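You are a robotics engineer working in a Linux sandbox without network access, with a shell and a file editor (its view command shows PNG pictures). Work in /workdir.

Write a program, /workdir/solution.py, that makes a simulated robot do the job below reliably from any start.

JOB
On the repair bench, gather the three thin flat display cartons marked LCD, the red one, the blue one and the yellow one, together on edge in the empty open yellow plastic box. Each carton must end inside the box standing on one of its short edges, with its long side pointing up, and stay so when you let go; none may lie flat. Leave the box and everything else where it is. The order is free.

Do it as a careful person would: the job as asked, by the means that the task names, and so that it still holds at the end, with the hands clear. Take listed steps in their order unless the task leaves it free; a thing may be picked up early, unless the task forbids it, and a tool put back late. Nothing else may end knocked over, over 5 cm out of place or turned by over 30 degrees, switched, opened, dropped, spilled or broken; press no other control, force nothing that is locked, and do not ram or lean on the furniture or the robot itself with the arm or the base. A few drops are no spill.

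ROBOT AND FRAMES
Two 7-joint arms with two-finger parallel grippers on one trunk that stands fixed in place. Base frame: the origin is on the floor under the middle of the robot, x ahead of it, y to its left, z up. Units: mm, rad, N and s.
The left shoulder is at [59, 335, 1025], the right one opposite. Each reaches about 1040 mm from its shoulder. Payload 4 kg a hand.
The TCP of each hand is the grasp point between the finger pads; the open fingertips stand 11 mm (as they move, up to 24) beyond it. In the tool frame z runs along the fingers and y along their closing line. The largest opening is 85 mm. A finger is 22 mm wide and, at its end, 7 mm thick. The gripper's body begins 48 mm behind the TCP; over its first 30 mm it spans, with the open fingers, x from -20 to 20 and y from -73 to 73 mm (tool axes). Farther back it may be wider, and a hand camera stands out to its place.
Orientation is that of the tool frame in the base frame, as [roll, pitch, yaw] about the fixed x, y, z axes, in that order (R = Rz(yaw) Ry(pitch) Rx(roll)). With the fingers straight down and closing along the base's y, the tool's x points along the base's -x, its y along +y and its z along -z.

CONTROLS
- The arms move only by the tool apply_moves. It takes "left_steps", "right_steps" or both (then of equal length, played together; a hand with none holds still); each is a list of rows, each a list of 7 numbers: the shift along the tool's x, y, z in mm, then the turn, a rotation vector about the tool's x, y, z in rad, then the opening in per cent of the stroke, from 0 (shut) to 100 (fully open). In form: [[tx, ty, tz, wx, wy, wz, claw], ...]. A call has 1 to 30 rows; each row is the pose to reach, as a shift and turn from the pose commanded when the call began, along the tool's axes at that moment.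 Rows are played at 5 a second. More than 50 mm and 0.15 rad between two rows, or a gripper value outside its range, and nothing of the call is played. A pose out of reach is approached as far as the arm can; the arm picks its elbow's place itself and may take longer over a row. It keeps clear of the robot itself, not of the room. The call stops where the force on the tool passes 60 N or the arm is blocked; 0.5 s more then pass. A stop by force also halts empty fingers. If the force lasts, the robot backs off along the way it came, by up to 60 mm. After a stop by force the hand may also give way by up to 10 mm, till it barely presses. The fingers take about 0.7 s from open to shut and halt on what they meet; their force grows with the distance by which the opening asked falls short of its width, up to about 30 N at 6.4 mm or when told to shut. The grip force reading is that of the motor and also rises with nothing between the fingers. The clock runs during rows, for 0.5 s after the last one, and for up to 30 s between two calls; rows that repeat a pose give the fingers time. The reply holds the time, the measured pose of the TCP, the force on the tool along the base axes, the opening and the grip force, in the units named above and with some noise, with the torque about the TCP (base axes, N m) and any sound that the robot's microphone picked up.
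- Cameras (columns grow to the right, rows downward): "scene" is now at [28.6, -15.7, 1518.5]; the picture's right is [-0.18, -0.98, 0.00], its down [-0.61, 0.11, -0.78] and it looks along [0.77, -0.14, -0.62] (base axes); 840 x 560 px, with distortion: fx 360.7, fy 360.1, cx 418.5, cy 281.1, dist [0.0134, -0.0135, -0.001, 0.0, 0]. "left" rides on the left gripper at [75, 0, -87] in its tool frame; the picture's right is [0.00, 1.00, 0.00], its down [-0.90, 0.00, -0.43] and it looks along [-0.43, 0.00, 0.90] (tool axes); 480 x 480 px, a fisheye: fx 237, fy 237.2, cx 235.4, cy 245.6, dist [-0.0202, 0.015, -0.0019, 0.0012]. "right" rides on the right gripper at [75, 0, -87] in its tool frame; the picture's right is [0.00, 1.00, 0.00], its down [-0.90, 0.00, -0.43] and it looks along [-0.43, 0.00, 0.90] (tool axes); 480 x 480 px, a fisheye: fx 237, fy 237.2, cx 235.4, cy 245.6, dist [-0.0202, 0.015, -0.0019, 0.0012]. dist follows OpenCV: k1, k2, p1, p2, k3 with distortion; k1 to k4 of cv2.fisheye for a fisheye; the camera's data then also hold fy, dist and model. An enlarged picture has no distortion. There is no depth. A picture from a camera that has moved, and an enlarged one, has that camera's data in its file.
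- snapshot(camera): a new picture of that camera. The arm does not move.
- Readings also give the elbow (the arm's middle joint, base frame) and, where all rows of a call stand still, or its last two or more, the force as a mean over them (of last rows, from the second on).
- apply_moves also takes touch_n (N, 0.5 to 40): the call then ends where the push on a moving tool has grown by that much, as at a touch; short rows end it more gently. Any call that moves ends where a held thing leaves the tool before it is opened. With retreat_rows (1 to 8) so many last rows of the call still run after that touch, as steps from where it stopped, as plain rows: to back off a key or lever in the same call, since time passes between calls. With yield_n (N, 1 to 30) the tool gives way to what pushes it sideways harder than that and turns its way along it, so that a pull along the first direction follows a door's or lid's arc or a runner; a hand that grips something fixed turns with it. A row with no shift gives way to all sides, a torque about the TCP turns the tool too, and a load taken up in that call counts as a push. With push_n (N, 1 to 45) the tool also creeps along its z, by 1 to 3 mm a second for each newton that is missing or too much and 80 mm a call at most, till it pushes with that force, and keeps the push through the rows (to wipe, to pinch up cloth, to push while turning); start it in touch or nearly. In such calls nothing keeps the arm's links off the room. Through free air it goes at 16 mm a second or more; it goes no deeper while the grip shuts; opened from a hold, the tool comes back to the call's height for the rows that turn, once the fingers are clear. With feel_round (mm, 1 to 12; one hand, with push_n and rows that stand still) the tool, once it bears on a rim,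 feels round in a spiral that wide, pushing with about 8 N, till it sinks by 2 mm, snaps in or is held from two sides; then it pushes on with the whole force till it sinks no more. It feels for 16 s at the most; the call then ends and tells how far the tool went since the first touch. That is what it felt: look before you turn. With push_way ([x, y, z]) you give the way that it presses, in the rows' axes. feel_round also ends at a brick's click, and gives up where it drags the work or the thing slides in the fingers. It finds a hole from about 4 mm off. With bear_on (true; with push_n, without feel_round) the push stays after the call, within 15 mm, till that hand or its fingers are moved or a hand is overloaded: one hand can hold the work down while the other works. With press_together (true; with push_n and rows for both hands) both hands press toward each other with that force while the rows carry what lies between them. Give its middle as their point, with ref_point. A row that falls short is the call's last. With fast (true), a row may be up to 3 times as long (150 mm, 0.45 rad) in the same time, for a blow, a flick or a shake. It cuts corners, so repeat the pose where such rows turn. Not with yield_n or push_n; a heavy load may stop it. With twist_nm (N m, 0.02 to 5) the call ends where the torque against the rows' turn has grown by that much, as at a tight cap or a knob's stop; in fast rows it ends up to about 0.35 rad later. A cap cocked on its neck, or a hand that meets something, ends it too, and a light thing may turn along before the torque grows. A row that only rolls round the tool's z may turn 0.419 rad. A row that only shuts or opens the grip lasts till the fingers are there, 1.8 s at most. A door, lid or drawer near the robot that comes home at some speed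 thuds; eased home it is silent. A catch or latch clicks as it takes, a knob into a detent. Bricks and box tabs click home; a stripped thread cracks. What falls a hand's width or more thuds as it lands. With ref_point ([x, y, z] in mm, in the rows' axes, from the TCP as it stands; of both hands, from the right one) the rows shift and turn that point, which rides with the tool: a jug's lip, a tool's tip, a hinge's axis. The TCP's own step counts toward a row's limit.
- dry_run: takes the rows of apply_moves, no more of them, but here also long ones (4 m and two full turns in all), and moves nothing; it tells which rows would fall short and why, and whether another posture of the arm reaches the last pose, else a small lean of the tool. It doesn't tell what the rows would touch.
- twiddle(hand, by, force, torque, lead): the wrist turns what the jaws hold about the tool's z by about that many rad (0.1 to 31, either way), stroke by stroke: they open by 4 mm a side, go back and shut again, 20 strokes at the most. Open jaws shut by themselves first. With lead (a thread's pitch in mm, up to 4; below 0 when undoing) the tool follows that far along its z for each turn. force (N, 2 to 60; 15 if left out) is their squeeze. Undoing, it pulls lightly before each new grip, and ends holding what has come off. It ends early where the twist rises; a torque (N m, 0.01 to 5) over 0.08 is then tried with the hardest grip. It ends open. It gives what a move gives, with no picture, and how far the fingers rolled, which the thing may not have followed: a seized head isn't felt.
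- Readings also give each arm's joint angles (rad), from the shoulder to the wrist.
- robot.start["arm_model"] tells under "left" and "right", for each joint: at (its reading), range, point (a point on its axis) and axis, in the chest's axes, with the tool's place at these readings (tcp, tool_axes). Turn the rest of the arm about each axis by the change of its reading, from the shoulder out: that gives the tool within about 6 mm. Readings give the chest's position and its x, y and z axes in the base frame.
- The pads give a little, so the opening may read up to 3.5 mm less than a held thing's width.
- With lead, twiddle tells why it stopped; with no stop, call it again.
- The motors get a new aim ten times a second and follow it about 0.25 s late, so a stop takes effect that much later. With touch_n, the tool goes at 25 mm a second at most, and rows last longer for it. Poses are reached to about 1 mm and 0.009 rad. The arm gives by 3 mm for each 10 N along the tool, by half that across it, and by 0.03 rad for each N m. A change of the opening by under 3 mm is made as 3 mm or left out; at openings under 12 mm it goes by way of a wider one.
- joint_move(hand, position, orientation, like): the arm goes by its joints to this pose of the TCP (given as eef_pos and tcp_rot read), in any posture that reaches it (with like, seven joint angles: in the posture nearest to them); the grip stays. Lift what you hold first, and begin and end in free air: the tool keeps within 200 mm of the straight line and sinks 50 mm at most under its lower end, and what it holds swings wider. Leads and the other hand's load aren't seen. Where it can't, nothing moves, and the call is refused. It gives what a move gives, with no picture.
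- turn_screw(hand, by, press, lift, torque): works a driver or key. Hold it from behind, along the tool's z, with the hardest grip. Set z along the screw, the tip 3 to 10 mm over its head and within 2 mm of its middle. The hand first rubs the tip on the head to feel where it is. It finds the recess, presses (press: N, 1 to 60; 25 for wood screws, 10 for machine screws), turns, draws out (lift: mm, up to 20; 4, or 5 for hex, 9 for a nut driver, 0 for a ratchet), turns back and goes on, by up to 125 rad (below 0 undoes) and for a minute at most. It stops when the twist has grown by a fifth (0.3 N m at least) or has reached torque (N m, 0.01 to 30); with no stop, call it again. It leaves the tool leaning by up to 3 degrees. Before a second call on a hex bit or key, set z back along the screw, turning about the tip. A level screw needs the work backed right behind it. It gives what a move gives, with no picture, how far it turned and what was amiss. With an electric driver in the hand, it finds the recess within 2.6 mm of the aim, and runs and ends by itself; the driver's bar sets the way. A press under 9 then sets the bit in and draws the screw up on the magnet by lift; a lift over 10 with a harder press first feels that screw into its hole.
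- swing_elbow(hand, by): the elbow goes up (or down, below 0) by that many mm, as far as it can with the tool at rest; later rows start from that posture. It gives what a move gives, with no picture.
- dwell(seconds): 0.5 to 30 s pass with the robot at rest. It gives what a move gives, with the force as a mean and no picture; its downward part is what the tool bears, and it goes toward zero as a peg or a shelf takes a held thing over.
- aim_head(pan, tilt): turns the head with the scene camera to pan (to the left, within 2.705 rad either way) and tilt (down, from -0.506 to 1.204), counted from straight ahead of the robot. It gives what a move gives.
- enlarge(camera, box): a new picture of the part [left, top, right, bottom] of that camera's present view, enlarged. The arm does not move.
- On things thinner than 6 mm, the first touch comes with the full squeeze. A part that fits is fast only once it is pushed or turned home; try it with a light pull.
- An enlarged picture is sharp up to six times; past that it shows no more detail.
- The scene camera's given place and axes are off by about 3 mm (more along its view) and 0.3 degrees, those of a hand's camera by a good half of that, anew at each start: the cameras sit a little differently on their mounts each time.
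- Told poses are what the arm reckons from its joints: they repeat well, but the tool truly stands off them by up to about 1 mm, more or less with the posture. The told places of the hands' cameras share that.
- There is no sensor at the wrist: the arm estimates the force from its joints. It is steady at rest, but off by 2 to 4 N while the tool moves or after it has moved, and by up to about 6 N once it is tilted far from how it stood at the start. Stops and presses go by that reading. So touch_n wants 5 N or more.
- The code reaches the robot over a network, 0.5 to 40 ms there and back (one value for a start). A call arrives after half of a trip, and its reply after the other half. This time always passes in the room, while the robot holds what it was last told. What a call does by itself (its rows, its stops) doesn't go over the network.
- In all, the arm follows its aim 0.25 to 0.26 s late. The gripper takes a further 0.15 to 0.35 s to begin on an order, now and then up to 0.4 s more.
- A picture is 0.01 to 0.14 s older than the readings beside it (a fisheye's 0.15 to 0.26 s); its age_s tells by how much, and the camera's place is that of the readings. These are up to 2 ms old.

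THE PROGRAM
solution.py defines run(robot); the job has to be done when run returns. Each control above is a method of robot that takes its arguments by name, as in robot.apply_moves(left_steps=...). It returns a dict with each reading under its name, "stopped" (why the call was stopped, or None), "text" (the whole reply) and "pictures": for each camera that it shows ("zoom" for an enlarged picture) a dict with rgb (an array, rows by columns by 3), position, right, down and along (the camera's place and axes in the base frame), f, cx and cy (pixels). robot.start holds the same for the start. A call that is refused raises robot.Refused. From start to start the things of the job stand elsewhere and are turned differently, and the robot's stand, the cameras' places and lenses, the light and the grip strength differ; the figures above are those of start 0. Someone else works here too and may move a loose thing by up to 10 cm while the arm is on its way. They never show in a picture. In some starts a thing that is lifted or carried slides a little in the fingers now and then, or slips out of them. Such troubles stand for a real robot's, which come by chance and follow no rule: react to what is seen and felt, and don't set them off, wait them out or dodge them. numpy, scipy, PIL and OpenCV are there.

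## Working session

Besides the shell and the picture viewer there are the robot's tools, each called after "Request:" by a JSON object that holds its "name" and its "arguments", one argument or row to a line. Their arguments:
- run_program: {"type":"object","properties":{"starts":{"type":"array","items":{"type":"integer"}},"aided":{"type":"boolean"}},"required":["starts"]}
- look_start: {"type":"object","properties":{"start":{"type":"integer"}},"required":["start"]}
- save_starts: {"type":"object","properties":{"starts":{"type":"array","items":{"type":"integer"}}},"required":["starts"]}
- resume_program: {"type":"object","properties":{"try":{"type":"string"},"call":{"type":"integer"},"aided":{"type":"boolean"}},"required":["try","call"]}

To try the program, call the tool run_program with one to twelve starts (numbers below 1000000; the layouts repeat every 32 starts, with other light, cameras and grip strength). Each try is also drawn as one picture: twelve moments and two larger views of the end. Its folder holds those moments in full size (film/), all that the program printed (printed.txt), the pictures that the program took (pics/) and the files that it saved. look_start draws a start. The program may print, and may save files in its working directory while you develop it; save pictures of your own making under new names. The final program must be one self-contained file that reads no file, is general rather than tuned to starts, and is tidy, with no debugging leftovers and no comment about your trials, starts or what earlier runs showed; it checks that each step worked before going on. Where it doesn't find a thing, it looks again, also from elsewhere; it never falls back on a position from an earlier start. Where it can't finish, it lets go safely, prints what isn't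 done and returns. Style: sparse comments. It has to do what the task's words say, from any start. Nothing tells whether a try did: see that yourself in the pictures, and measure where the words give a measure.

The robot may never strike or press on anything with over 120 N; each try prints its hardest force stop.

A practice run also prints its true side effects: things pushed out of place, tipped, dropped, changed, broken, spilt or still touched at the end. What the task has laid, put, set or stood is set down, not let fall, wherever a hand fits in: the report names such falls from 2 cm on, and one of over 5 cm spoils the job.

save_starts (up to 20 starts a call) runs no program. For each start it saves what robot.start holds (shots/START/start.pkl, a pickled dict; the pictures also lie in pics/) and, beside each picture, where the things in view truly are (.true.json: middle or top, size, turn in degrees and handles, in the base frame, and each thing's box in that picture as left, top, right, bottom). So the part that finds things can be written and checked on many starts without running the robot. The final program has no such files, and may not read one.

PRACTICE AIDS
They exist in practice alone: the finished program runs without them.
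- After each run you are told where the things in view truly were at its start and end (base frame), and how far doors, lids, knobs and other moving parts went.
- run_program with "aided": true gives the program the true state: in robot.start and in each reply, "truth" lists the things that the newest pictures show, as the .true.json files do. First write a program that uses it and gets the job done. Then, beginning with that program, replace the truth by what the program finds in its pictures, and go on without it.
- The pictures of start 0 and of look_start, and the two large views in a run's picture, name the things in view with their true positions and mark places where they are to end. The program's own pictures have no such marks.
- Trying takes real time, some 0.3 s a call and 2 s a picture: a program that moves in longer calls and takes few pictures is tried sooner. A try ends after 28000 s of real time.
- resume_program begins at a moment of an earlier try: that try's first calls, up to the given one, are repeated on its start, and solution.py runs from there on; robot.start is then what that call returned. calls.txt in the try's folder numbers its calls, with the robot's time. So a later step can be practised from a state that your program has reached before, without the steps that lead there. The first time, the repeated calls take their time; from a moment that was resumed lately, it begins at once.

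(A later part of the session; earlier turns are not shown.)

```bash
cd /workdir; cat > dev/base.py <<'E'
import numpy as np, cv2, pickle, time, os, sys
from scipy.spatial.transform import Rotation as Rot
np.set_printoptions(precision=2,suppress=True,linewidth=170)
UP=np.array([0,0,1.])
def rv(v): return Rot.from_rotvec(v).as_matrix()
def lg(R): return Rot.from_matrix(R).as_rotvec()
def tilted(az,tilt):
    f=np.array([np.cos(az),np.sin(az),0])
    z=np.sin(tilt)*f-np.cos(tilt)*UP; x=np.cos(tilt)*f+np.sin(tilt)*UP
    return np.c_[x,np.cross(z,x),z]
class B:
    def __init__(s,robot):
        s.r=robot; s.last=robot.start; s.claw={'left':100,'right':100}
    def pose(s,h):
        return np.array(s.last[h+'_eef_pos']),Rot.from_euler('xyz',s.last[h+'_tcp_rot']).as_matrix()
    def call(s,name,**k):
        t=time.time()
        r=getattr(s.r,name)(**k)
        if 'left_eef_pos' in r: s.last=r
        print(name,'t',r.get('time_s'),'stop',r.get('stopped'),list(r.get('pictures',{})),'real %.1f'%(time.time()-t))
        return r
    def show(s,h):
        r=s.last;print('   ',r[h+'_eef_pos'],r[h+'_tcp_rot'],'F',r[h+'_contact_force'],'op',r[h+'_opening'],r[h+'_finger_force'],'q',r[h+'_joint angles'],r[h+'_elbow'])
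    def truth(s,r=None):
        for t in (r or s.last).get('truth',[]): print('      T',t)
    def jm(s,h,p,R,like=None):
        k={} if like is None else {'like':list(map(float,like))}
        r=s.call('joint_move',hand=h,position=list(map(float,p)),orientation=Rot.from_matrix(R).as_euler('xyz').tolist(),**k);s.show(h);return r
    def go(s,h,way,claw=None,step=30,turn=.12,hold=0,**k):
        p0,R0=s.pose(h);p,R=p0,R0;rows=[]
        if claw is not None:s.claw[h]=claw
        for p1,R1 in way:
            if R1 is None:R1=R
            p1=np.array(p1,float);w=lg(R.T@R1);n=max(1,int(np.ceil(max(np.linalg.norm(p1-p)/step,np.linalg.norm(w)/turn))))
            for i in range(1,n+1):
                rows.append([*(R0.T@(p+(p1-p)*i/n-p0)),*lg(R0.T@R@rv(w*i/n)),s.claw[h]])
            p,R=p1,R1
        rows+=rows[-1:]*hold
        r=s.call('apply_moves',**{h+'_steps':np.array(rows).tolist()},**k);s.show(h);return r
E
cat > solution.py <<'E'
import sys,os
sys.path.insert(0,'/workdir/dev')
print(os.getcwd(),os.listdir('.'),os.path.exists('/workdir/dev'))
E
cat dev/base.py >> solution.py
cat >> solution.py <<'E'
def run(robot):
    b=B(robot); b.truth()
    b.jm('left',[330,560,1100],tilted(.7,0),like=[-.7,.1,0,1.55,0,1.5,0])
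    b.jm('right',[330,-560,1100],tilted(-.7,0),like=[-.7,.1,0,1.55,0,1.5,0])
    r=b.call('aim_head',pan=0,tilt=.72);print(r['text']);b.truth()
    r=b.call('enlarge',camera='scene',box=[200,200,640,400]);print(r['text']);print({k:(v if k!='rgb' else v.shape) for k,v in r['pictures']['zoom'].items()})
    c=np.array([827,148,824.]);az=np.radians(-14);t=np.radians(35);R=tilted(az,t)
    tip=np.array([-11,0,19.])
    p=c-R@tip
    r=b.go('left',[(p+[0,0,150],R)],claw=65);print(r['text']);b.truth()
    r=b.call('enlarge',camera='left',box=[100,100,380,380]);print(r['text']);print({k:(v if k!='rgb' else v.shape) for k,v in r['pictures']['zoom'].items()})
    r=b.go('left',[(p+[0,0,20],R)],hold=1);b.truth()
    r=b.go('left',[(p+[0,0,-15],R)],step=3,touch_n=6);print(r['text']);b.truth()
    r=b.call('dwell',seconds=.5);b.show('left')
    p,R=b.pose('left')
    r=b.go('left',[(p+[-30,0,0],R)],step=5,push_n=8,push_way=(R.T@-UP).tolist());print(r['text']);b.truth()
    p,R=b.pose('left')
    r=b.go('left',[(p+[-10,0,0],rv([0,0,.4])@R)],step=5,turn=.05,push_n=8,push_way=(R.T@-UP).tolist());print(r['text']);b.truth()
    p,R=b.pose('left')
    r=b.go('left',[(p+[0,0,100],R)]);b.truth()
E
```

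```text
(no output)
```

Request:
{"name": "run_program", "arguments": {
  "starts": [0],
  "aided": true
}}

```text
start 0: the program ran to its end; ended at 34 s after 12 calls; force stops 0; side effects: none; picture: runs/003_start0/film.png
truly, at the start (base frame, mm): display carton middle [827.0, 148.0, 812.0], turned -111.0 degrees; dead cell box top [854.0, -45.0, 804.0], turned 71.0 degrees; display carton middle [904.0, -350.0, 812.0], turned 66.0 degrees; display carton middle [886.0, 446.0, 812.0], turned -19.0 degrees; used-battery box middle [854.0, -45.0, 835.0], turned 71.0 degrees
truly, at the end (base frame, mm): display carton middle [786.0, 147.0, 812.0], turned -105.0 degrees; dead cell box top [854.0, -45.0, 804.0], turned 71.0 degrees; display carton middle [904.0, -350.0, 812.0], turned 66.0 degrees; display carton middle [886.0, 446.0, 812.0], turned -19.0 degrees; used-battery box middle [854.0, -45.0, 835.0], turned 71.0 degrees; speaker cover middle [1079.0, -5.0, 809.0], turned -86.0 degrees; blue back cover middle [1145.0, 100.0, 805.0], turned -93.0 degrees; phone battery middle [1126.0, 1.0, 809.0], turned -86.0 degrees; blue opened phone middle [1145.0, 0.0, 808.0], turned -86.0 degrees; board brush middle [1120.0, 355.0, 807.0], turned -90.0 degrees; long tweezers middle [1139.0, -103.0, 807.0], turned -88.0 degrees; work board middle [1165.0, -50.0, 802.0], turned -90.0 degrees; brass precision screwdriver middle [1135.0, -79.0, 809.0], turned -94.0 degrees; board cover middle [1192.0, 3.0, 809.0], turned -86.0 degrees
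truly, parts that move: tool drawer slides from 0 (shut) to 340 (open) mm: 0 at the start, 0 to 0 on the way, 0 at the end
w': 0.0, 'shut_open': [0.0, 340.0]}
      T {'name': 'iron cord', 'centre': [1207.0, 253.0, 807.0], 'corners': [[1269.0, 185.0, 837.0], [1374.0, 295.0, 820.0], [1096.0, 272.0, 802.0], [1096.0, 237.0, 802.0]], 'top_z': 837.0}
apply_moves t 33.6 stop None [] real 0.7
    [786.8, 148.8, 937.8] [3.14, -0.606, 0.16] F [-1.5, -2.4, -0.3] op 55.1 0.1 q [0.464, 0.805, 0.213, 1.185, 0.223, 0.639, -0.661] [333.9, 199.1, 1316.0]
      T {'name': 'display carton', 'centre': [786.0, 147.0, 812.0], 'size': [86.0, 170.0, 24.0], 'yaw': -105.0, 'tilt': 0, 'foot_top_z': [800.0, 824.0]}
      T {'name': 'dead cell box', 'top': [854.0, -45.0, 804.0], 'size': [154.0, 194.0], 'yaw': 71.0}
      T {'name': 'display carton', 'centre': [904.0, -350.0, 812.0], 'size': [86.0, 170.0, 24.0], 'yaw': 66.0, 'tilt': 0, 'foot_top_z': [800.0, 824.0]}
      T {'name': 'display carton', 'centre': [886.0, 446.0, 812.0], 'size': [86.0, 170.0, 24.0], 'yaw': -19.0, 'tilt': 0, 'foot_top_z': [800.0, 824.0]}
      T {'name': 'used-battery box', 'centre': [854.0, -45.0, 835.0], 'size': [160.0, 200.0, 70.0], 'yaw': 71.0, 'tilt': 0, 'foot_top_z': [800.0, 870.0]}
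      T {'name': 'speaker cover', 'centre': [1079.0, -5.0, 809.0], 'size': [69.0, 21.0, 4.0], 'yaw': -86.0, 'tilt': 0, 'foot_top_z': [807.0, 811.0]}
      T {'name': 'blue back cover', 'centre': [1145.0, 100.0, 805.0], 'size': [74.0, 157.0, 2.0], 'yaw': -93.0, 'tilt': 0, 'foot_top_z': [804.0, 806.0]}
      T {'name': 'phone battery', 'centre': [1126.0, 1.0, 809.0], 'size': [61.0, 73.0, 4.0], 'yaw': -86.0, 'tilt': 0, 'foot_top_z': [807.0, 811.0]}
      T {'name': 'blue opened phone', 'centre': [1145.0, 0.0, 808.0], 'size': [74.0, 157.0, 7.0], 'yaw': -86.0, 'tilt': 0, 'foot_top_z': [804.0, 811.0]}
      T {'name': 'board brush', 'centre': [1120.0, 355.0, 807.0], 'size': [12.0, 130.0, 15.0], 'yaw': -90.0, 'tilt': 0, 'foot_top_z': [800.0, 815.0]}
      T {'name': 'long tweezers', 'centre': [1139.0, -103.0, 807.0], 'size': [10.0, 118.0, 6.0], 'yaw': -88.0, 'tilt': 0, 'foot_top_z': [804.0, 810.0]}
      T {'name': 'work board', 'centre': [1165.0, -50.0, 802.0], 'size': [420.0, 250.0, 4.0], 'yaw': -90.0, 'tilt': 0, 'foot_top_z': [800.0, 804.0]}
      T {'name': 'brass precision screwdriver', 'centre': [1135.0, -79.0, 809.0], 'size': [13.0, 121.0, 13.0], 'yaw': -94.0, 'tilt': 1, 'foot_top_z': [802.0, 817.0]}
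      T {'name': 'board cover', 'centre': [1192.0, 3.0, 809.0], 'size': [69.0, 58.0, 4.0], 'yaw': -86.0, 'tilt': 0, 'foot_top_z': [807.0, 811.0]}
```

```bash
cd /workdir/runs/003_start0; ls . pics film; cat calls.txt; grep -v "^      T" printed.txt; grep "T .*carton.*14[0-9]" printed.txt
```

```text
.:
calls.txt
film
film.png
pics
printed.txt
solution.py

film:
00_0s.png
01_8s.png
02_8s.png
03_16s.png
04_16s.png
05_23s.png
06_23s.png
07_28s.png
08_28s.png
09_34s.png
10_34s.png
11_34s.png

pics:
000_left.json
000_left.png
000_right.json
000_right.png
000_scene.json
000_scene.png
006_zoom.json
006_zoom.png
009_zoom.json
009_zoom.png
1 8.4 s joint_move
2 16.4 s joint_move
3 17.5 s aim_head
4 17.5 s enlarge
5 23.2 s apply_moves
6 23.2 s enlarge
7 24.9 s apply_moves
8 27.5 s apply_moves
9 28.5 s dwell
10 30.2 s apply_moves
11 32.3 s apply_moves
12 33.6 s apply_moves
/workdir/runs/003_start0 ['.link', 'solution.py', 'printed.txt', 'pics'] True
joint_move t 8.4 stop None [] real 3.7
    [329.7, 559.9, 1099.4] [-3.14, 0.002, 0.703] F [0.4, -2.0, -0.6] op 85.1 0.1 q [-0.653, 0.099, 0.063, 1.581, -0.003, 1.463, 0.012] [90.1, 360.2, 1442.8]
joint_move t 16.4 stop None [] real 3.8
    [330.2, -559.9, 1099.9] [3.138, 0.0, -0.695] F [0.5, 0.4, 1.2] op 85.1 0.1 q [-0.658, 0.099, 0.054, 1.581, -0.002, 1.463, 0.017] [90.2, -359.9, 1443.0]
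aim_head t 17.5 stop None [] real 0.9
time_s: 17.5
left_eef_pos: [329.8, 559.8, 1099.4]
left_tcp_rot: [-3.14, 0.002, 0.702]
left_contact_force: [0.8, -1.7, -0.2]
left_ft_torque: [0.23, 0.21, 0.04]
left_opening: 85.1
left_finger_force: 0.1
left_joint angles: [-0.653, 0.099, 0.061, 1.581, -0.003, 1.463, 0.012]
left_elbow: [90.1, 360.2, 1442.8]
right_eef_pos: [330.2, -559.9, 1100.0]
right_tcp_rot: [3.138, 0.0, -0.695]
right_contact_force: [0.2, 0.2, 1.3]
right_ft_torque: [-0.02, -0.13, -0.17]
right_opening: 85.1
right_finger_force: 0.0
right_joint angles: [-0.658, 0.099, 0.054, 1.58, -0.002, 1.463, 0.017]
right_elbow: [90.2, -359.9, 1443.0]
chest position: [-0.1, 0.0, 1024.9]
chest axes: [[1.0, 0.0, 0.0], [0.0, 1.0, 0.0], [0.0, 0.0, 1.0]]
head pan, tilt: [0.0, 0.721]
enlarge t None stop None ['zoom'] real 1.2
1.91 times; it has an f, cx and cy of its own
{'position': array([  28.1,    0.1, 1514.3]), 'right': array([ 0., -1.,  0.]), 'down': array([-0.66, -0.  , -0.75]), 'along': array([ 0.75,  0.  , -0.66]), 'f': 690.4, 'cx': 417.0, 'cy': 245.7, 'age_s': 0.026, 'rgb': (564, 840, 3)}
apply_moves t 23.2 stop None [] real 2.6
    [824.3, 148.0, 997.5] [-3.138, -0.616, -0.25] F [-0.5, -2.2, 0.2] op 55.1 0.1 q [0.106, 0.817, -0.286, 0.99, 0.3, 0.75, -0.147] [364.0, 303.0, 1314.0]
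time_s: 23.2
left_eef_pos: [824.3, 148.0, 997.5]
left_tcp_rot: [-3.138, -0.616, -0.25]
left_contact_force: [-0.5, -2.2, 0.2]
left_ft_torque: [0.38, 0.12, 0.13]
left_opening: 55.1
left_finger_force: 0.1
left_joint angles: [0.106, 0.817, -0.286, 0.99, 0.3, 0.75, -0.147]
left_elbow: [364.0, 303.0, 1314.0]
right_eef_pos: [330.2, -560.0, 1100.0]
right_tcp_rot: [3.138, 0.0, -0.695]
right_contact_force: [0.3, -0.2, 1.1]
right_ft_torque: [0.09, 0.06, 0.01]
right_opening: 85.1
right_finger_force: 0.0
right_joint angles: [-0.658, 0.099, 0.054, 1.58, -0.002, 1.463, 0.017]
right_elbow: [90.2, -359.9, 1443.0]
left joints allow a turn about the tool's z of: [3.491, -3.491]
chest position: [-0.1, 0.0, 1024.9]
chest axes: [[1.0, 0.0, 0.0], [0.0, 1.0, 0.0], [0.0, 0.0, 1.0]]
head pan, tilt: [0.002, 0.721]
enlarge t None stop None ['zoom'] real 1.1
1.26 times; it has an f, cx and cy of its own
{'position': array([ 834.9,  144.6, 1111.2]), 'right': array([-0.25, -0.97, -0.  ]), 'down': array([-0.96,  0.24, -0.17]), 'along': array([ 0.16, -0.04, -0.99]), 'f': 298.9, 'cx': 229.2, 'cy': 252.7, 'age_s': 0.156, 'rgb': (480, 480, 3)}
apply_moves t 24.9 stop None [] real 0.8
    [824.8, 148.3, 866.4] [-3.14, -0.611, -0.25] F [-0.3, -1.5, 1.5] op 55.1 0.0 q [0.129, 0.942, -0.209, 1.162, 0.332, 0.452, -0.206] [397.1, 292.1, 1273.1]
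apply_moves t 27.5 stop stopped in row 10 (left hand): the force on the tool changed by as much as was asked; the commanded pose now lies on the row's line, as far along as the tool got [] real 1.2
    [825.8, 148.8, 847.4] [-3.14, -0.609, -0.239] F [1.1, -3.3, 3.9] op 55.1 0.8 q [0.14, 0.967, -0.188, 1.169, 0.332, 0.421, -0.223] [402.8, 287.1, 1265.1]
time_s: 27.5
left_eef_pos: [825.8, 148.8, 847.4]
left_tcp_rot: [-3.14, -0.609, -0.239]
left_contact_force: [1.1, -3.3, 3.9]
left_ft_torque: [0.66, 0.52, 0.22]
left_opening: 55.1
left_finger_force: 0.8
left_joint angles: [0.14, 0.967, -0.188, 1.169, 0.332, 0.421, -0.223]
left_elbow: [402.8, 287.1, 1265.1]
right_eef_pos: [330.1, -559.9, 1100.0]
right_tcp_rot: [3.138, 0.0, -0.695]
right_contact_force: [-0.3, -0.5, 1.4]
right_ft_torque: [0.01, 0.06, 0.12]
right_opening: 85.1
right_finger_force: 0.0
right_joint angles: [-0.658, 0.099, 0.054, 1.58, -0.002, 1.463, 0.017]
right_elbow: [90.2, -359.9, 1443.0]
left joints allow a turn about the tool's z of: [3.84, -3.84]
chest position: [-0.2, 0.0, 1024.9]
chest axes: [[1.0, 0.0, 0.0001], [0.0, 1.0, 0.0], [-0.0001, 0.0, 1.0]]
head pan, tilt: [0.002, 0.721]
stopped in row 10 (left hand): the force on the tool changed by as much as was asked; the commanded pose now lies on the row's line, as far along as the tool got
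dwell t 28.5 stop None [] real 0.6
    [825.8, 148.9, 847.4] [-3.14, -0.609, -0.239] F [1.4, -3.3, 3.3] op 55.1 0.0 q [0.14, 0.967, -0.188, 1.169, 0.333, 0.419, -0.223] [402.8, 287.1, 1265.1]
apply_moves t 30.2 stop None [] real 1.6
    [796.8, 147.6, 847.3] [-3.138, -0.618, -0.241] F [0.6, -2.4, 6.1] op 55.5 0.7 q [0.166, 0.904, -0.147, 1.314, 0.337, 0.325, -0.267] [386.9, 281.0, 1285.9]
time_s: 30.2
left_eef_pos: [796.8, 147.6, 847.3]
left_tcp_rot: [-3.138, -0.618, -0.241]
left_contact_force: [0.6, -2.4, 6.1]
left_ft_torque: [0.6, 0.12, 0.15]
left_opening: 55.5
left_finger_force: 0.7
left_joint angles: [0.166, 0.904, -0.147, 1.314, 0.337, 0.325, -0.267]
left_elbow: [386.9, 281.0, 1285.9]
right_eef_pos: [330.0, -560.0, 1100.0]
right_tcp_rot: [3.138, 0.0, -0.695]
right_contact_force: [-0.3, -0.6, 1.4]
right_ft_torque: [0.05, 0.06, 0.15]
right_opening: 85.1
right_finger_force: 0.0
right_joint angles: [-0.658, 0.099, 0.054, 1.58, -0.002, 1.463, 0.017]
right_elbow: [90.2, -359.9, 1443.0]
left joints allow a turn about the tool's z of: [3.84, -3.84]
chest position: [-0.3, 0.0, 1024.9]
chest axes: [[1.0, 0.0, 0.0002], [0.0, 1.0, 0.0], [-0.0002, 0.0, 1.0]]
head pan, tilt: [0.002, 0.721]
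apply_moves t 32.3 stop None [] real 1.3
    [788.6, 148.1, 847.2] [3.14, -0.621, 0.156] F [2.4, -2.1, 8.0] op 55.5 0.6 q [0.494, 0.92, 0.262, 1.285, 0.244, 0.421, -0.742] [358.1, 175.9, 1278.1]
time_s: 32.3
left_eef_pos: [788.6, 148.1, 847.2]
left_tcp_rot: [3.14, -0.621, 0.156]
left_contact_force: [2.4, -2.1, 8.0]
left_ft_torque: [0.51, 0.05, 0.1]
left_opening: 55.5
left_finger_force: 0.6
left_joint angles: [0.494, 0.92, 0.262, 1.285, 0.244, 0.421, -0.742]
left_elbow: [358.1, 175.9, 1278.1]
right_eef_pos: [330.0, -559.9, 1100.1]
right_tcp_rot: [3.138, 0.0, -0.695]
right_contact_force: [-0.2, -0.8, 0.9]
right_ft_torque: [0.06, -0.03, 0.12]
right_opening: 85.1
right_finger_force: 0.1
right_joint angles: [-0.658, 0.099, 0.054, 1.58, -0.002, 1.463, 0.017]
right_elbow: [90.2, -359.9, 1443.0]
left joints allow a turn about the tool's z of: [4.363, -3.142]
chest position: [-0.3, 0.0, 1024.9]
chest axes: [[1.0, 0.0, 0.0002], [0.0, 1.0, 0.0], [-0.0002, 0.0, 1.0]]
head pan, tilt: [0.002, 0.721]
apply_moves t 33.6 stop None [] real 0.7
    [786.8, 148.8, 937.8] [3.14, -0.606, 0.16] F [-1.5, -2.4, -0.3] op 55.1 0.1 q [0.464, 0.805, 0.213, 1.185, 0.223, 0.639, -0.661] [333.9, 199.1, 1316.0]
      T {'name': 'display carton', 'centre': [827.0, 148.0, 812.0], 'size': [86.0, 170.0, 24.0], 'yaw': -111.0, 'tilt': 0, 'foot_top_z': [800.0, 824.0]}
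      T {'name': 'display carton', 'centre': [827.0, 148.0, 812.0], 'size': [86.0, 170.0, 24.0], 'yaw': -111.0, 'tilt': 0, 'foot_top_z': [800.0, 824.0]}
      T {'name': 'display carton', 'centre': [827.0, 148.0, 812.0], 'size': [86.0, 170.0, 24.0], 'yaw': -111.0, 'tilt': 0, 'foot_top_z': [800.0, 824.0]}
      T {'name': 'display carton', 'centre': [827.0, 148.0, 812.0], 'size': [86.0, 170.0, 24.0], 'yaw': -111.0, 'tilt': 0, 'foot_top_z': [800.0, 824.0]}
      T {'name': 'display carton', 'centre': [827.0, 148.0, 812.0], 'size': [86.0, 170.0, 24.0], 'yaw': -111.0, 'tilt': 0, 'foot_top_z': [800.0, 824.0]}
      T {'name': 'display carton', 'centre': [801.0, 147.0, 812.0], 'size': [86.0, 170.0, 24.0], 'yaw': -110.0, 'tilt': 0, 'foot_top_z': [800.0, 824.0]}
      T {'name': 'display carton', 'centre': [788.0, 147.0, 812.0], 'size': [86.0, 170.0, 24.0], 'yaw': -105.0, 'tilt': 0, 'foot_top_z': [800.0, 824.0]}
      T {'name': 'display carton', 'centre': [786.0, 147.0, 812.0], 'size': [86.0, 170.0, 24.0], 'yaw': -105.0, 'tilt': 0, 'foot_top_z': [800.0, 824.0]}
```

View /workdir/runs/003_start0/film.png

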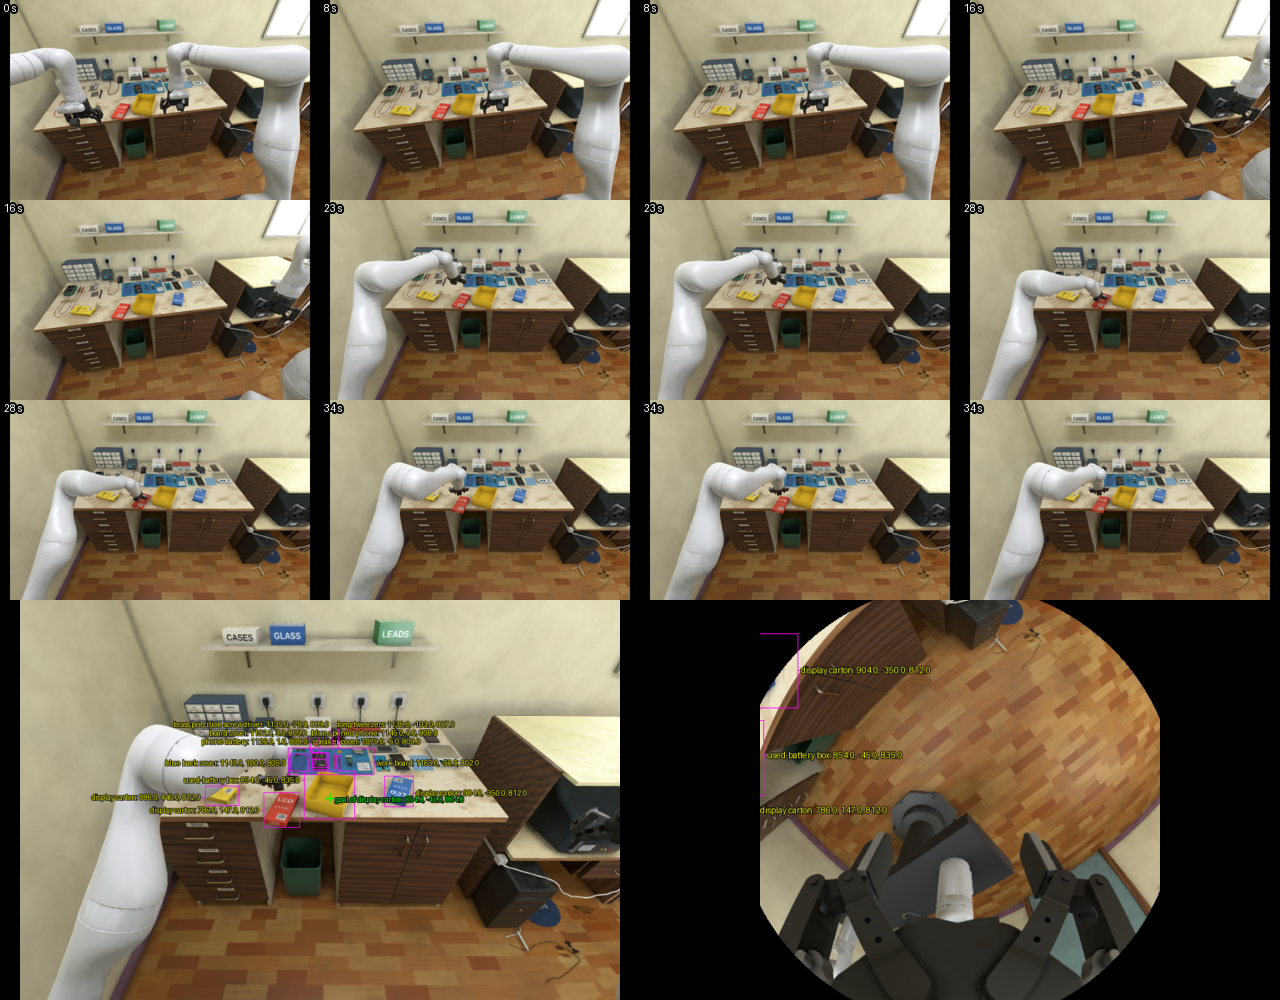

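View /workdir/runs/003_start0/pics/006_zoom.png

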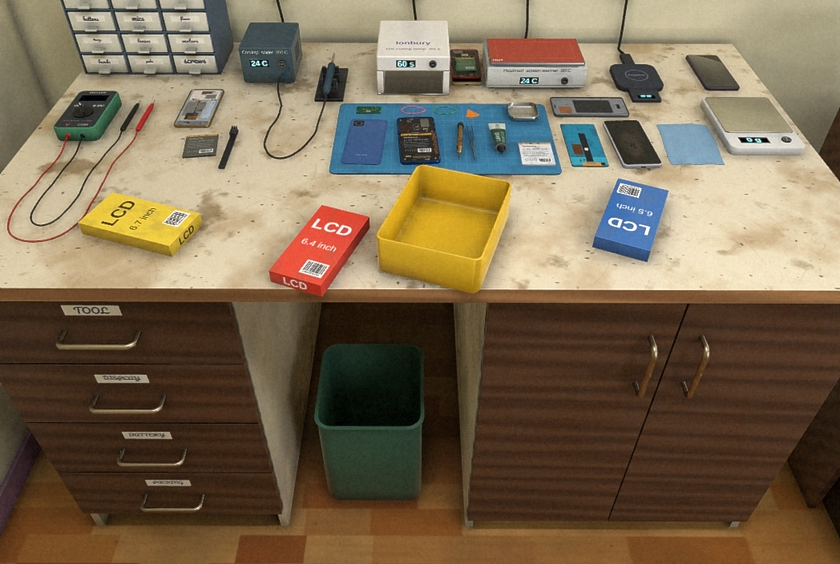

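View /workdir/runs/003_start0/pics/009_zoom.png

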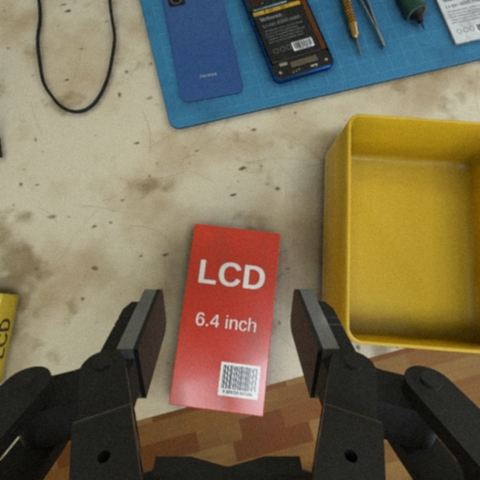

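```bash
cd /workdir/runs/003_start0; cat pics/*zoom.json
```

```text
{"position": [28.1, 0.1, 1514.3], "right": [0.0008, -1.0, 0.0], "down": [-0.6595, -0.0005, -0.7517], "along": [0.7517, 0.0006, -0.6595], "f": 690.4, "cx": 417.0, "cy": 245.7, "age_s": 0.026}{"position": [834.9, 144.6, 1111.2], "right": [-0.2462, -0.9692, -0.0024], "down": [-0.9553, 0.243, -0.1687], "along": [0.164, -0.0392, -0.9857], "f": 298.9, "cx": 229.2, "cy": 252.7, "age_s": 0.156}
```

```bash
cd /workdir; cp dev/base.py solution.py
cat >> solution.py <<'E'
def cart(b,near):
    ts=[t for t in b.last['truth'] if t['name']=='display carton']
    t=min(ts,key=lambda t:np.linalg.norm(np.array(t['centre'][:2])-near[:2]))
    print('      C',t['centre'],t['yaw'],t['tilt']);return np.array(t['centre']),np.radians(t['yaw'])
def run(robot):
    b=B(robot)
    b.jm('left',[330,560,1100],tilted(.7,0),like=[-.7,.1,0,1.55,0,1.5,0])
    b.jm('right',[330,-560,1100],tilted(-.7,0),like=[-.7,.1,0,1.55,0,1.5,0])
    r=b.call('aim_head',pan=0,tilt=.72)
    r=b.call('snapshot',camera='scene')
    c=np.array([886,446,824.])
    for tilt,F,d,dx in ((35,8,.4,-15),(35,15,-.4,-15),(35,5,.4,-15),(35,8,-.4,0),(35,8,.4,-30),(15,8,-.4,0)):
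        c,yaw=cart(b,c);c[2]=824
        print('=====',tilt,F,d,dx)
        R=tilted(yaw,np.radians(tilt))
        tip=np.array([-11,0,11.])
        p=c-R@tip
        b.go('left',[(p+[0,0,80],R),(p+[0,0,15],R)],claw=100,step=45)
        b.go('left',[(p+[0,0,-15],R)],step=3,touch_n=5)
        p,R=b.pose('left');print('tip',p+R@tip)
        b.go('left',[(p,R)],hold=3,push_n=F,push_way=(R.T@-UP).tolist())
        p,R=b.pose('left');t=p+R@tip
        way=[]
        for i in range(1,11):
            Ri=rv([0,0,d*i/10])@R;way.append((t+[dx*i/10,0,0]-Ri@tip,Ri))
        b.go('left',way,step=50,turn=.15,push_n=F,push_way=(R.T@-UP).tolist());cart(b,c)
        p,R=b.pose('left')
        b.go('left',[(p+[0,0,60],R)]);cart(b,c)
    b.call('snapshot',camera='left')
E
```

```text
(no output)
```

Request:
{"name": "run_program", "arguments": {
  "starts": [0],
  "aided": true
}}

```text
start 0: the program ran to its end; ended at 73 s after 35 calls; force stops 0; side effects: none; picture: runs/004_start0/film.png
truly, at the start (base frame, mm): display carton middle [827.0, 148.0, 812.0], turned -111.0 degrees; dead cell box top [854.0, -45.0, 804.0], turned 71.0 degrees; display carton middle [904.0, -350.0, 812.0], turned 66.0 degrees; display carton middle [886.0, 446.0, 812.0], turned -19.0 degrees; used-battery box middle [854.0, -45.0, 835.0], turned 71.0 degrees
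truly, at the end (base frame, mm): display carton middle [827.0, 148.0, 812.0], turned -111.0 degrees; dead cell box top [854.0, -45.0, 804.0], turned 71.0 degrees; display carton middle [904.0, -350.0, 812.0], turned 66.0 degrees; display carton middle [837.0, 452.0, 812.0], turned 0.0 degrees; tool drawer middle [937.0, 511.0, 669.0], slid to 0.0 (shut 0.0, open 340.0); red probe lead middle [998.0, 609.0, 802.0]; black probe lead middle [1026.0, 610.0, 802.0]; worn grey battery middle [1130.0, 410.0, 802.0], turned -82.0 degrees; board brush middle [1120.0, 355.0, 807.0], turned -90.0 degrees; display drawer middle [937.0, 511.0, 498.0], slid to 0.0 (shut 0.0, open 340.0); red probe middle [1241.0, 545.0, 805.0], turned 90.0 degrees; black probe middle [1241.0, 575.0, 805.0], turned 90.0 degrees; iron cord middle [1207.0, 253.0, 807.0]; multimeter middle [1220.0, 650.0, 815.0], turned -90.0 degrees; gold phone chassis middle [1270.0, 445.0, 803.0], turned -90.0 degrees
truly, parts that move: tool drawer slides from 0 (shut) to 340 (open) mm: 0 at the start, 0 to 0 on the way, 0 at the end; display drawer slides from 0 (shut) to 340 (open) mm: 0 at the start, 0 to 0 on the way, 0 at the end; multimeter dial turns from 0 (shut) to 60 (open) degrees: 0 at the start, 0 to 0 on the way, 0 at the end
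[-1.1, -2.2, 1.4] op 85.1 0.1 q [-0.37, 1.1, -0.311, 0.867, -0.072, 0.67, 0.627] [406.0, 471.1, 1217.9]
apply_moves t 58.3 stop stopped in row 9 (left hand): the force on the tool changed by as much as was asked; the commanded pose now lies on the row's line, as far along as the tool got [] real 1.1
    [871.2, 449.5, 839.8] [-3.138, -0.614, -0.284] F [-1.5, -1.1, 1.9] op 85.1 0.4 q [-0.374, 1.117, -0.314, 0.885, -0.072, 0.632, 0.637] [408.8, 473.1, 1211.0]
tip [868.66 450.28 824.47]
apply_moves t 59.6 stop None [] real 0.8
    [871.2, 449.6, 839.6] [-3.138, -0.621, -0.285] F [-2.1, -1.5, 7.3] op 85.1 0.1 q [-0.377, 1.115, -0.319, 0.894, -0.073, 0.621, 0.642] [409.1, 474.1, 1211.0]
apply_moves t 62.1 stop None [] real 2.0
    [842.5, 451.2, 839.8] [-3.138, -0.616, 0.12] F [0.6, -2.2, 6.2] op 85.5 0.1 q [-0.148, 0.974, 0.035, 1.166, -0.124, 0.391, 0.138] [403.0, 386.2, 1260.9]
      C [840.0, 452.0, 812.0] 0.0 0
apply_moves t 63.0 stop None [] real 0.5
    [840.3, 450.8, 893.4] [-3.14, -0.609, 0.121] F [1.7, -2.7, -0.4] op 85.1 0.1 q [-0.141, 0.902, 0.047, 1.124, -0.117, 0.51, 0.122] [386.0, 382.0, 1285.1]
      C [838.0, 451.0, 812.0] 0.0 0
      C [838.0, 451.0, 812.0] 0.0 0
===== 15 8 -0.4 0
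apply_moves t 65.3 stop None [] real 1.1
    [846.0, 451.0, 853.0] [-3.14, -0.265, 0.002] F [2.0, -1.3, -1.5] op 85.1 0.0 q [-0.141, 1.257, 0.216, 0.323, -0.26, 1.309, 0.215] [455.9, 391.8, 1153.9]
apply_moves t 67.3 stop stopped in row 8 (left hand): the force on the tool changed by as much as was asked; the commanded pose now lies on the row's line, as far along as the tool got [] real 1.4
    [846.7, 450.8, 838.2] [-3.14, -0.265, 0.0] F [0.7, -3.5, 0.6] op 85.1 0.1 q [-0.138, 1.264, 0.213, 0.354, -0.258, 1.271, 0.22] [457.0, 391.0, 1151.1]
tip [838.96 450.82 824.7 ]
apply_moves t 68.7 stop None [] real 0.8
    [846.9, 450.9, 838.0] [-3.14, -0.272, 0.0] F [-0.3, -3.7, 6.7] op 85.5 0.0 q [-0.136, 1.255, 0.211, 0.379, -0.26, 1.25, 0.225] [456.0, 390.0, 1154.1]
apply_moves t 71.2 stop None [] real 1.6
    [848.0, 446.9, 837.7] [-3.138, -0.276, -0.398] F [2.7, -3.3, 7.2] op 85.8 1.0 q [-0.201, 1.363, 0.129, 0.127, -0.283, 1.424, 0.62] [463.2, 417.1, 1110.9]
      C [839.0, 451.0, 812.0] 0.0 0
apply_moves t 73.2 stop None [] real 1.6
    [843.4, 447.5, 856.0] [-3.138, -0.265, -0.401] F [0.6, -2.1, -2.0] op 85.1 0.1 q [-0.206, 1.377, 0.176, 0.031, -0.325, 1.513, 0.604] [463.0, 420.1, 1105.1]
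      C [837.0, 452.0, 812.0] 0.0 0
snapshot t None stop None ['left'] real 0.9
```

```bash
cd /workdir/runs/004_start0; grep -v "^apply" printed.txt | cut -c1-110
```

```text
joint_move t 8.4 stop None [] real 3.6
    [329.7, 559.9, 1099.4] [-3.14, 0.002, 0.703] F [0.4, -2.0, -0.6] op 85.1 0.1 q [-0.653, 0.099, 0.063, 1.58
joint_move t 16.4 stop None [] real 3.8
    [330.2, -559.9, 1099.9] [3.138, 0.0, -0.695] F [0.5, 0.4, 1.2] op 85.1 0.1 q [-0.658, 0.099, 0.054, 1.581,
aim_head t 17.5 stop None [] real 0.9
snapshot t None stop None ['scene'] real 0.9
      C [886.0, 446.0, 812.0] -19.0 0
===== 35 8 0.4 -15
    [889.6, 444.7, 856.7] [-3.14, -0.616, -0.332] F [0.8, 0.0, 0.7] op 85.1 0.1 q [-0.36, 1.164, -0.344, 0.721
    [889.2, 444.7, 840.0] [-3.141, -0.608, -0.331] F [-0.5, -3.0, 2.2] op 85.1 0.2 q [-0.356, 1.187, -0.34, 0.
tip [886.61 445.6  824.69]
    [889.1, 444.8, 839.7] [-3.138, -0.611, -0.331] F [-3.0, -3.2, 7.4] op 85.5 0.3 q [-0.358, 1.185, -0.342, 0
    [876.8, 445.8, 839.9] [-3.138, -0.619, 0.059] F [3.6, -1.8, 7.6] op 85.1 0.2 q [-0.178, 1.054, -0.035, 0.9
      C [883.0, 447.0, 812.0] -17.0 0
    [874.1, 445.5, 891.1] [-3.138, -0.606, 0.061] F [1.1, -1.5, 2.2] op 85.1 0.0 q [-0.173, 0.993, -0.024, 0.9
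      C [882.0, 447.0, 812.0] -17.0 0
      C [882.0, 447.0, 812.0] -17.0 0
===== 35 15 -0.4 -15
    [884.7, 446.8, 854.7] [3.138, -0.618, -0.293] F [0.8, -2.4, 0.6] op 85.1 0.0 q [-0.353, 1.138, -0.3, 0.782
    [885.1, 446.2, 840.0] [-3.138, -0.606, -0.297] F [0.1, -2.0, 1.7] op 85.1 0.3 q [-0.344, 1.157, -0.29, 0.7
tip [882.46 447.05 824.69]
    [885.7, 446.3, 839.5] [-3.138, -0.618, -0.297] F [-4.2, -2.5, 12.8] op 85.5 0.5 q [-0.349, 1.157, -0.298, 
    [874.5, 445.7, 839.0] [-3.124, -0.63, -0.691] F [5.5, -3.3, 15.3] op 86.6 2.2 q [-0.426, 1.299, -0.478, 0.
      C [878.0, 448.0, 812.0] -20.0 0
    [870.2, 444.4, 878.5] [3.14, -0.609, -0.693] F [0.6, -1.6, -2.8] op 85.1 0.0 q [-0.403, 1.274, -0.464, 0.4
      C [875.0, 449.0, 812.0] -20.0 0
      C [875.0, 449.0, 812.0] -20.0 0
===== 35 5 0.4 -15
    [877.9, 448.9, 857.3] [3.141, -0.614, -0.349] F [0.8, -1.0, 1.9] op 85.1 0.1 q [-0.384, 1.14, -0.351, 0.77
    [878.1, 449.1, 840.0] [-3.139, -0.613, -0.351] F [0.5, -1.3, 2.0] op 85.1 0.5 q [-0.384, 1.161, -0.351, 0.
tip [875.6  450.04 824.67]
    [878.2, 449.1, 839.9] [-3.138, -0.614, -0.351] F [-0.9, -1.6, 4.9] op 85.1 0.3 q [-0.386, 1.161, -0.353, 0
    [864.4, 449.7, 839.6] [-3.138, -0.612, 0.047] F [3.2, -1.8, 3.6] op 85.1 0.2 q [-0.194, 1.028, -0.04, 1.04
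      C [868.0, 450.0, 812.0] -16.0 0
    [863.3, 449.5, 894.5] [-3.138, -0.606, 0.049] F [-2.2, -1.6, 0.4] op 85.1 0.1 q [-0.187, 0.962, -0.026, 0.
      C [868.0, 450.0, 812.0] -16.0 0
      C [868.0, 450.0, 812.0] -16.0 0
===== 35 8 -0.4 0
    [870.6, 449.7, 855.4] [-3.141, -0.616, -0.279] F [-0.3, -3.3, 0.0] op 85.1 0.0 q [-0.365, 1.093, -0.29, 0.
    [871.2, 449.9, 839.7] [-3.14, -0.611, -0.278] F [-1.7, -3.4, 0.4] op 85.1 0.5 q [-0.361, 1.114, -0.286, 0.
tip [868.61 450.66 824.38]
    [871.4, 449.6, 839.5] [-3.138, -0.62, -0.279] F [-2.6, -3.0, 6.9] op 85.5 0.5 q [-0.365, 1.114, -0.291, 0.
    [871.5, 448.9, 839.6] [-3.138, -0.618, -0.679] F [-0.3, -2.5, 8.0] op 85.5 0.3 q [-0.424, 1.3, -0.466, 0.4
      C [868.0, 450.0, 812.0] -16.0 0
    [870.8, 448.1, 889.9] [3.136, -0.611, -0.677] F [-1.7, -0.8, -0.7] op 85.1 0.0 q [-0.401, 1.269, -0.454, 0
      C [868.0, 450.0, 812.0] -16.0 0
      C [868.0, 450.0, 812.0] -16.0 0
===== 35 8 0.4 -30
    [870.6, 449.6, 855.3] [3.142, -0.611, -0.281] F [-1.1, -2.2, 1.4] op 85.1 0.1 q [-0.37, 1.1, -0.311, 0.867
    [871.2, 449.5, 839.8] [-3.138, -0.614, -0.284] F [-1.5, -1.1, 1.9] op 85.1 0.4 q [-0.374, 1.117, -0.314, 0
tip [868.66 450.28 824.47]
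    [871.2, 449.6, 839.6] [-3.138, -0.621, -0.285] F [-2.1, -1.5, 7.3] op 85.1 0.1 q [-0.377, 1.115, -0.319, 0
    [842.5, 451.2, 839.8] [-3.138, -0.616, 0.12] F [0.6, -2.2, 6.2] op 85.5 0.1 q [-0.148, 0.974, 0.035, 1.166
      C [840.0, 452.0, 812.0] 0.0 0
    [840.3, 450.8, 893.4] [-3.14, -0.609, 0.121] F [1.7, -2.7, -0.4] op 85.1 0.1 q [-0.141, 0.902, 0.047, 1.12
      C [838.0, 451.0, 812.0] 0.0 0
      C [838.0, 451.0, 812.0] 0.0 0
===== 15 8 -0.4 0
    [846.0, 451.0, 853.0] [-3.14, -0.265, 0.002] F [2.0, -1.3, -1.5] op 85.1 0.0 q [-0.141, 1.257, 0.216, 0.32
    [846.7, 450.8, 838.2] [-3.14, -0.265, 0.0] F [0.7, -3.5, 0.6] op 85.1 0.1 q [-0.138, 1.264, 0.213, 0.354, 
tip [838.96 450.82 824.7 ]
    [846.9, 450.9, 838.0] [-3.14, -0.272, 0.0] F [-0.3, -3.7, 6.7] op 85.5 0.0 q [-0.136, 1.255, 0.211, 0.379,
    [848.0, 446.9, 837.7] [-3.138, -0.276, -0.398] F [2.7, -3.3, 7.2] op 85.8 1.0 q [-0.201, 1.363, 0.129, 0.1
      C [839.0, 451.0, 812.0] 0.0 0
    [843.4, 447.5, 856.0] [-3.138, -0.265, -0.401] F [0.6, -2.1, -2.0] op 85.1 0.1 q [-0.206, 1.377, 0.176, 0.
      C [837.0, 452.0, 812.0] 0.0 0
snapshot t None stop None ['left'] real 0.9
```

```bash
cd /workdir/dev; cat > ik.py <<'E'
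import numpy as np
from base import *
UA,FA,HA=420.7,314.4,309.5
LO=np.array([-3.054,-2.199,-3.054,.035,-3.054,-2.042,-3.054]);HI=-LO;HI[3]=2.53
def Rz(a): c,s=np.cos(a),np.sin(a);return np.array([[c,-s,0],[s,c,0],[0,0,1]])
def Ry(a): c,s=np.cos(a),np.sin(a);return np.array([[c,0,s],[0,1,0],[-s,0,c]])
def ik(side,p,R,sw):
    S=np.array([60,330*side,1025.]);W=p-HA*R[:,2];d=W-S;L=np.linalg.norm(d)
    if L>UA+FA-2 or L<150:return None
    e=d/L;u=UP-e*e[2];u/=np.linalg.norm(u);v=np.cross(u,e)*side
    a=(UA**2-FA**2+L*L)/2/L;E=S+a*e+np.sqrt(UA**2-a*a)*(np.cos(sw)*u+np.sin(sw)*v)
    g=(E-S)/UA;q1=np.arctan2(g[1],g[0]);q2=np.arccos(g[2]);M=Rz(q1)@Ry(q2)
    f=M.T@(W-E)/FA;q3=np.arctan2(f[1],f[0]);q4=np.arccos(f[2]);M=M@Rz(q3)@Ry(q4)
    N=M.T@R@Rz(np.pi);q5=np.arctan2(N[1,2],N[0,2]);q6=np.arccos(N[2,2]);q7=np.arctan2(N[2,1],-N[2,0])
    if abs(q5)>np.pi/2: q5-=np.pi*np.sign(q5);q6=-q6;q7-=np.pi*np.sign(q7)
    return np.array([-q1*side,q2,q3*side,q4,q5*side,q6,q7*side]),E
def margin(q): return np.minimum(q-LO,HI-q).min()
def flat(az,s):
    z=np.array([np.cos(az),np.sin(az),0]);y=s*UP;return np.c_[np.cross(y,z),y,z]
if __name__=='__main__':
    print(ik(1,np.array([824.3,148,997.5]),Rot.from_euler('xyz',[-3.138,-.616,-.25]).as_matrix(),.25))
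    print(ik(-1,np.array([511.7,-183,1046.]),Rot.from_euler('xyz',[3.142,0,3.142]).as_matrix(),.3))
    for ex in (630,680,740):
      for y in (100,200,330,450):
        s=''
        for az in range(-60,61,15):
            R=flat(np.radians(az),1 if az>0 else -1);best=(-9,0)
            for sw in np.radians(np.arange(-60,61,15)):
                m=9
                for back in (0,55):
                    r=ik(1,np.array([ex-30,y,812.])-back*R[:,2],R,sw)
                    m=min(m,margin(r[0]) if r else -9)
                best=max(best,(m,sw))
            s+=' %5.2f(%3d)'%(best[0],np.degrees(best[1]))
        print(ex,y,s)
E
python3 ik.py
```

```text
(array([ 0.09,  0.81, -0.33,  1.  ,  0.35,  0.75, -0.17]), array([ 363.83,  302.27, 1314.67]))
(array([-0.05,  0.45, -0.59,  1.35,  0.25,  1.42,  2.61]), array([ 243.36, -339.52, 1403.52]))
630 100   0.59( 45)  0.36( 59)  0.22( 59)  0.23(-45)  0.37(-14)  0.61(-14)  0.78(-29)  0.66(-29)  0.41(-59)
630 200   0.70( 29)  0.43( 45)  0.22( 45)  0.14( 59)  0.20(-45)  0.38(-14)  0.64(-14)  0.78(-29)  0.64(-45)
630 330   0.78( 29)  0.63( 14)  0.37( 59)  0.18( 45)  0.07( 59)  0.18(-45)  0.37(-14)  0.63(-14)  0.78(-29)
630 450   0.65( 45)  0.78( 29)  0.62( 14)  0.36( 59)  0.18( 45)  0.13(-59)  0.23(-14)  0.44(-29)  0.71(-29)
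680 100   0.74( 29)  0.49( 59)  0.34( 59)  0.33(-59)  0.46(-45)  0.70(-29)  0.77(-29)  0.66(-29)  0.35(-59)
680 200   0.79( 29)  0.56( 59)  0.34( 45)  0.25( 59)  0.30(-45)  0.47(-29)  0.74(-29)  0.76(-29)  0.61(-45)
680 330   0.76( 29)  0.76( 29)  0.48( 59)  0.29( 45)  0.19( 59)  0.29(-45)  0.48(-45)  0.76(-29)  0.76(-29)
680 450   0.62( 45)  0.77( 29)  0.72( 29)  0.45( 29)  0.28( 59)  0.25(-59)  0.35(-59)  0.57(-14)  0.78(-29)
740 100   0.77( 29)  0.67( 45)  0.50( 59)  0.47(-59)  0.59(-29)  0.78(-29)  0.74(-29)  0.64(-29) -9.00( 59)
740 200   0.76( 29)  0.73( 29)  0.51( 59)  0.40( 59)  0.44(-59)  0.61(-29)  0.78(-29)  0.73(-29)  0.53(-45)
740 330   0.72( 29)  0.78( 29)  0.63( 29)  0.43( 59)  0.35( 59)  0.43(-29)  0.63(-29)  0.78(-29)  0.72(-29)
740 450   0.55( 45)  0.73( 29)  0.78( 29)  0.59( 29)  0.43( 59)  0.40(-59)  0.51(-29)  0.74(-29)  0.76(-29)
```

```bash
cd /workdir; cat > solution.py <<'E'
import sys;sys.path.insert(0,'/workdir/dev')
from ik import *
def run(robot):
    b=B(robot);D=[]
    b.jm('left',[330,560,1100],tilted(.3,.6),like=[-.7,.1,0,1.55,0,1.5,0])
    b.jm('right',[330,-560,1100],tilted(-.3,.6),like=[-.7,.1,0,1.55,0,1.5,0])
    r=b.call('aim_head',pan=0,tilt=.72)
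    r=b.call('enlarge',camera='scene',box=[190,170,650,380]);D.append(('scene',r['pictures']['zoom'],r['truth']))
    T=[t for t in r['truth'] if t['name'] in('display carton','dead cell box')]
    T.sort(key=lambda t:-t.get('centre',t.get('top'))[1])
    for h,ts in (('left',T[:2]),('right',T[:1:-1])):
        side=1 if h=='left' else -1
        for t in ts:
            c=np.array(t.get('centre',t.get('top')));az=np.arctan2(c[1]-330*side,c[0]-60)
            for tilt in np.radians(np.arange(25,80,5)):
                R=tilted(az,tilt);cam=c+[0,0,290]-(R@[-.43,0,.9]+UP)*np.array([1,1,0])*200;p=cam-R@[75,0,-87]
                if np.linalg.norm(p-HA*R[:,2]-[60,330*side,1025])<700:break
            b.go(h,[(p,R)],claw=100,step=48,turn=.14)
            r=b.call('enlarge',camera=h,box=[110,110,370,370]);D.append((h,r['pictures']['zoom'],r['truth']))
    pickle.dump(D,open('data.pkl','wb'))
E
```

```text
(no output)
```

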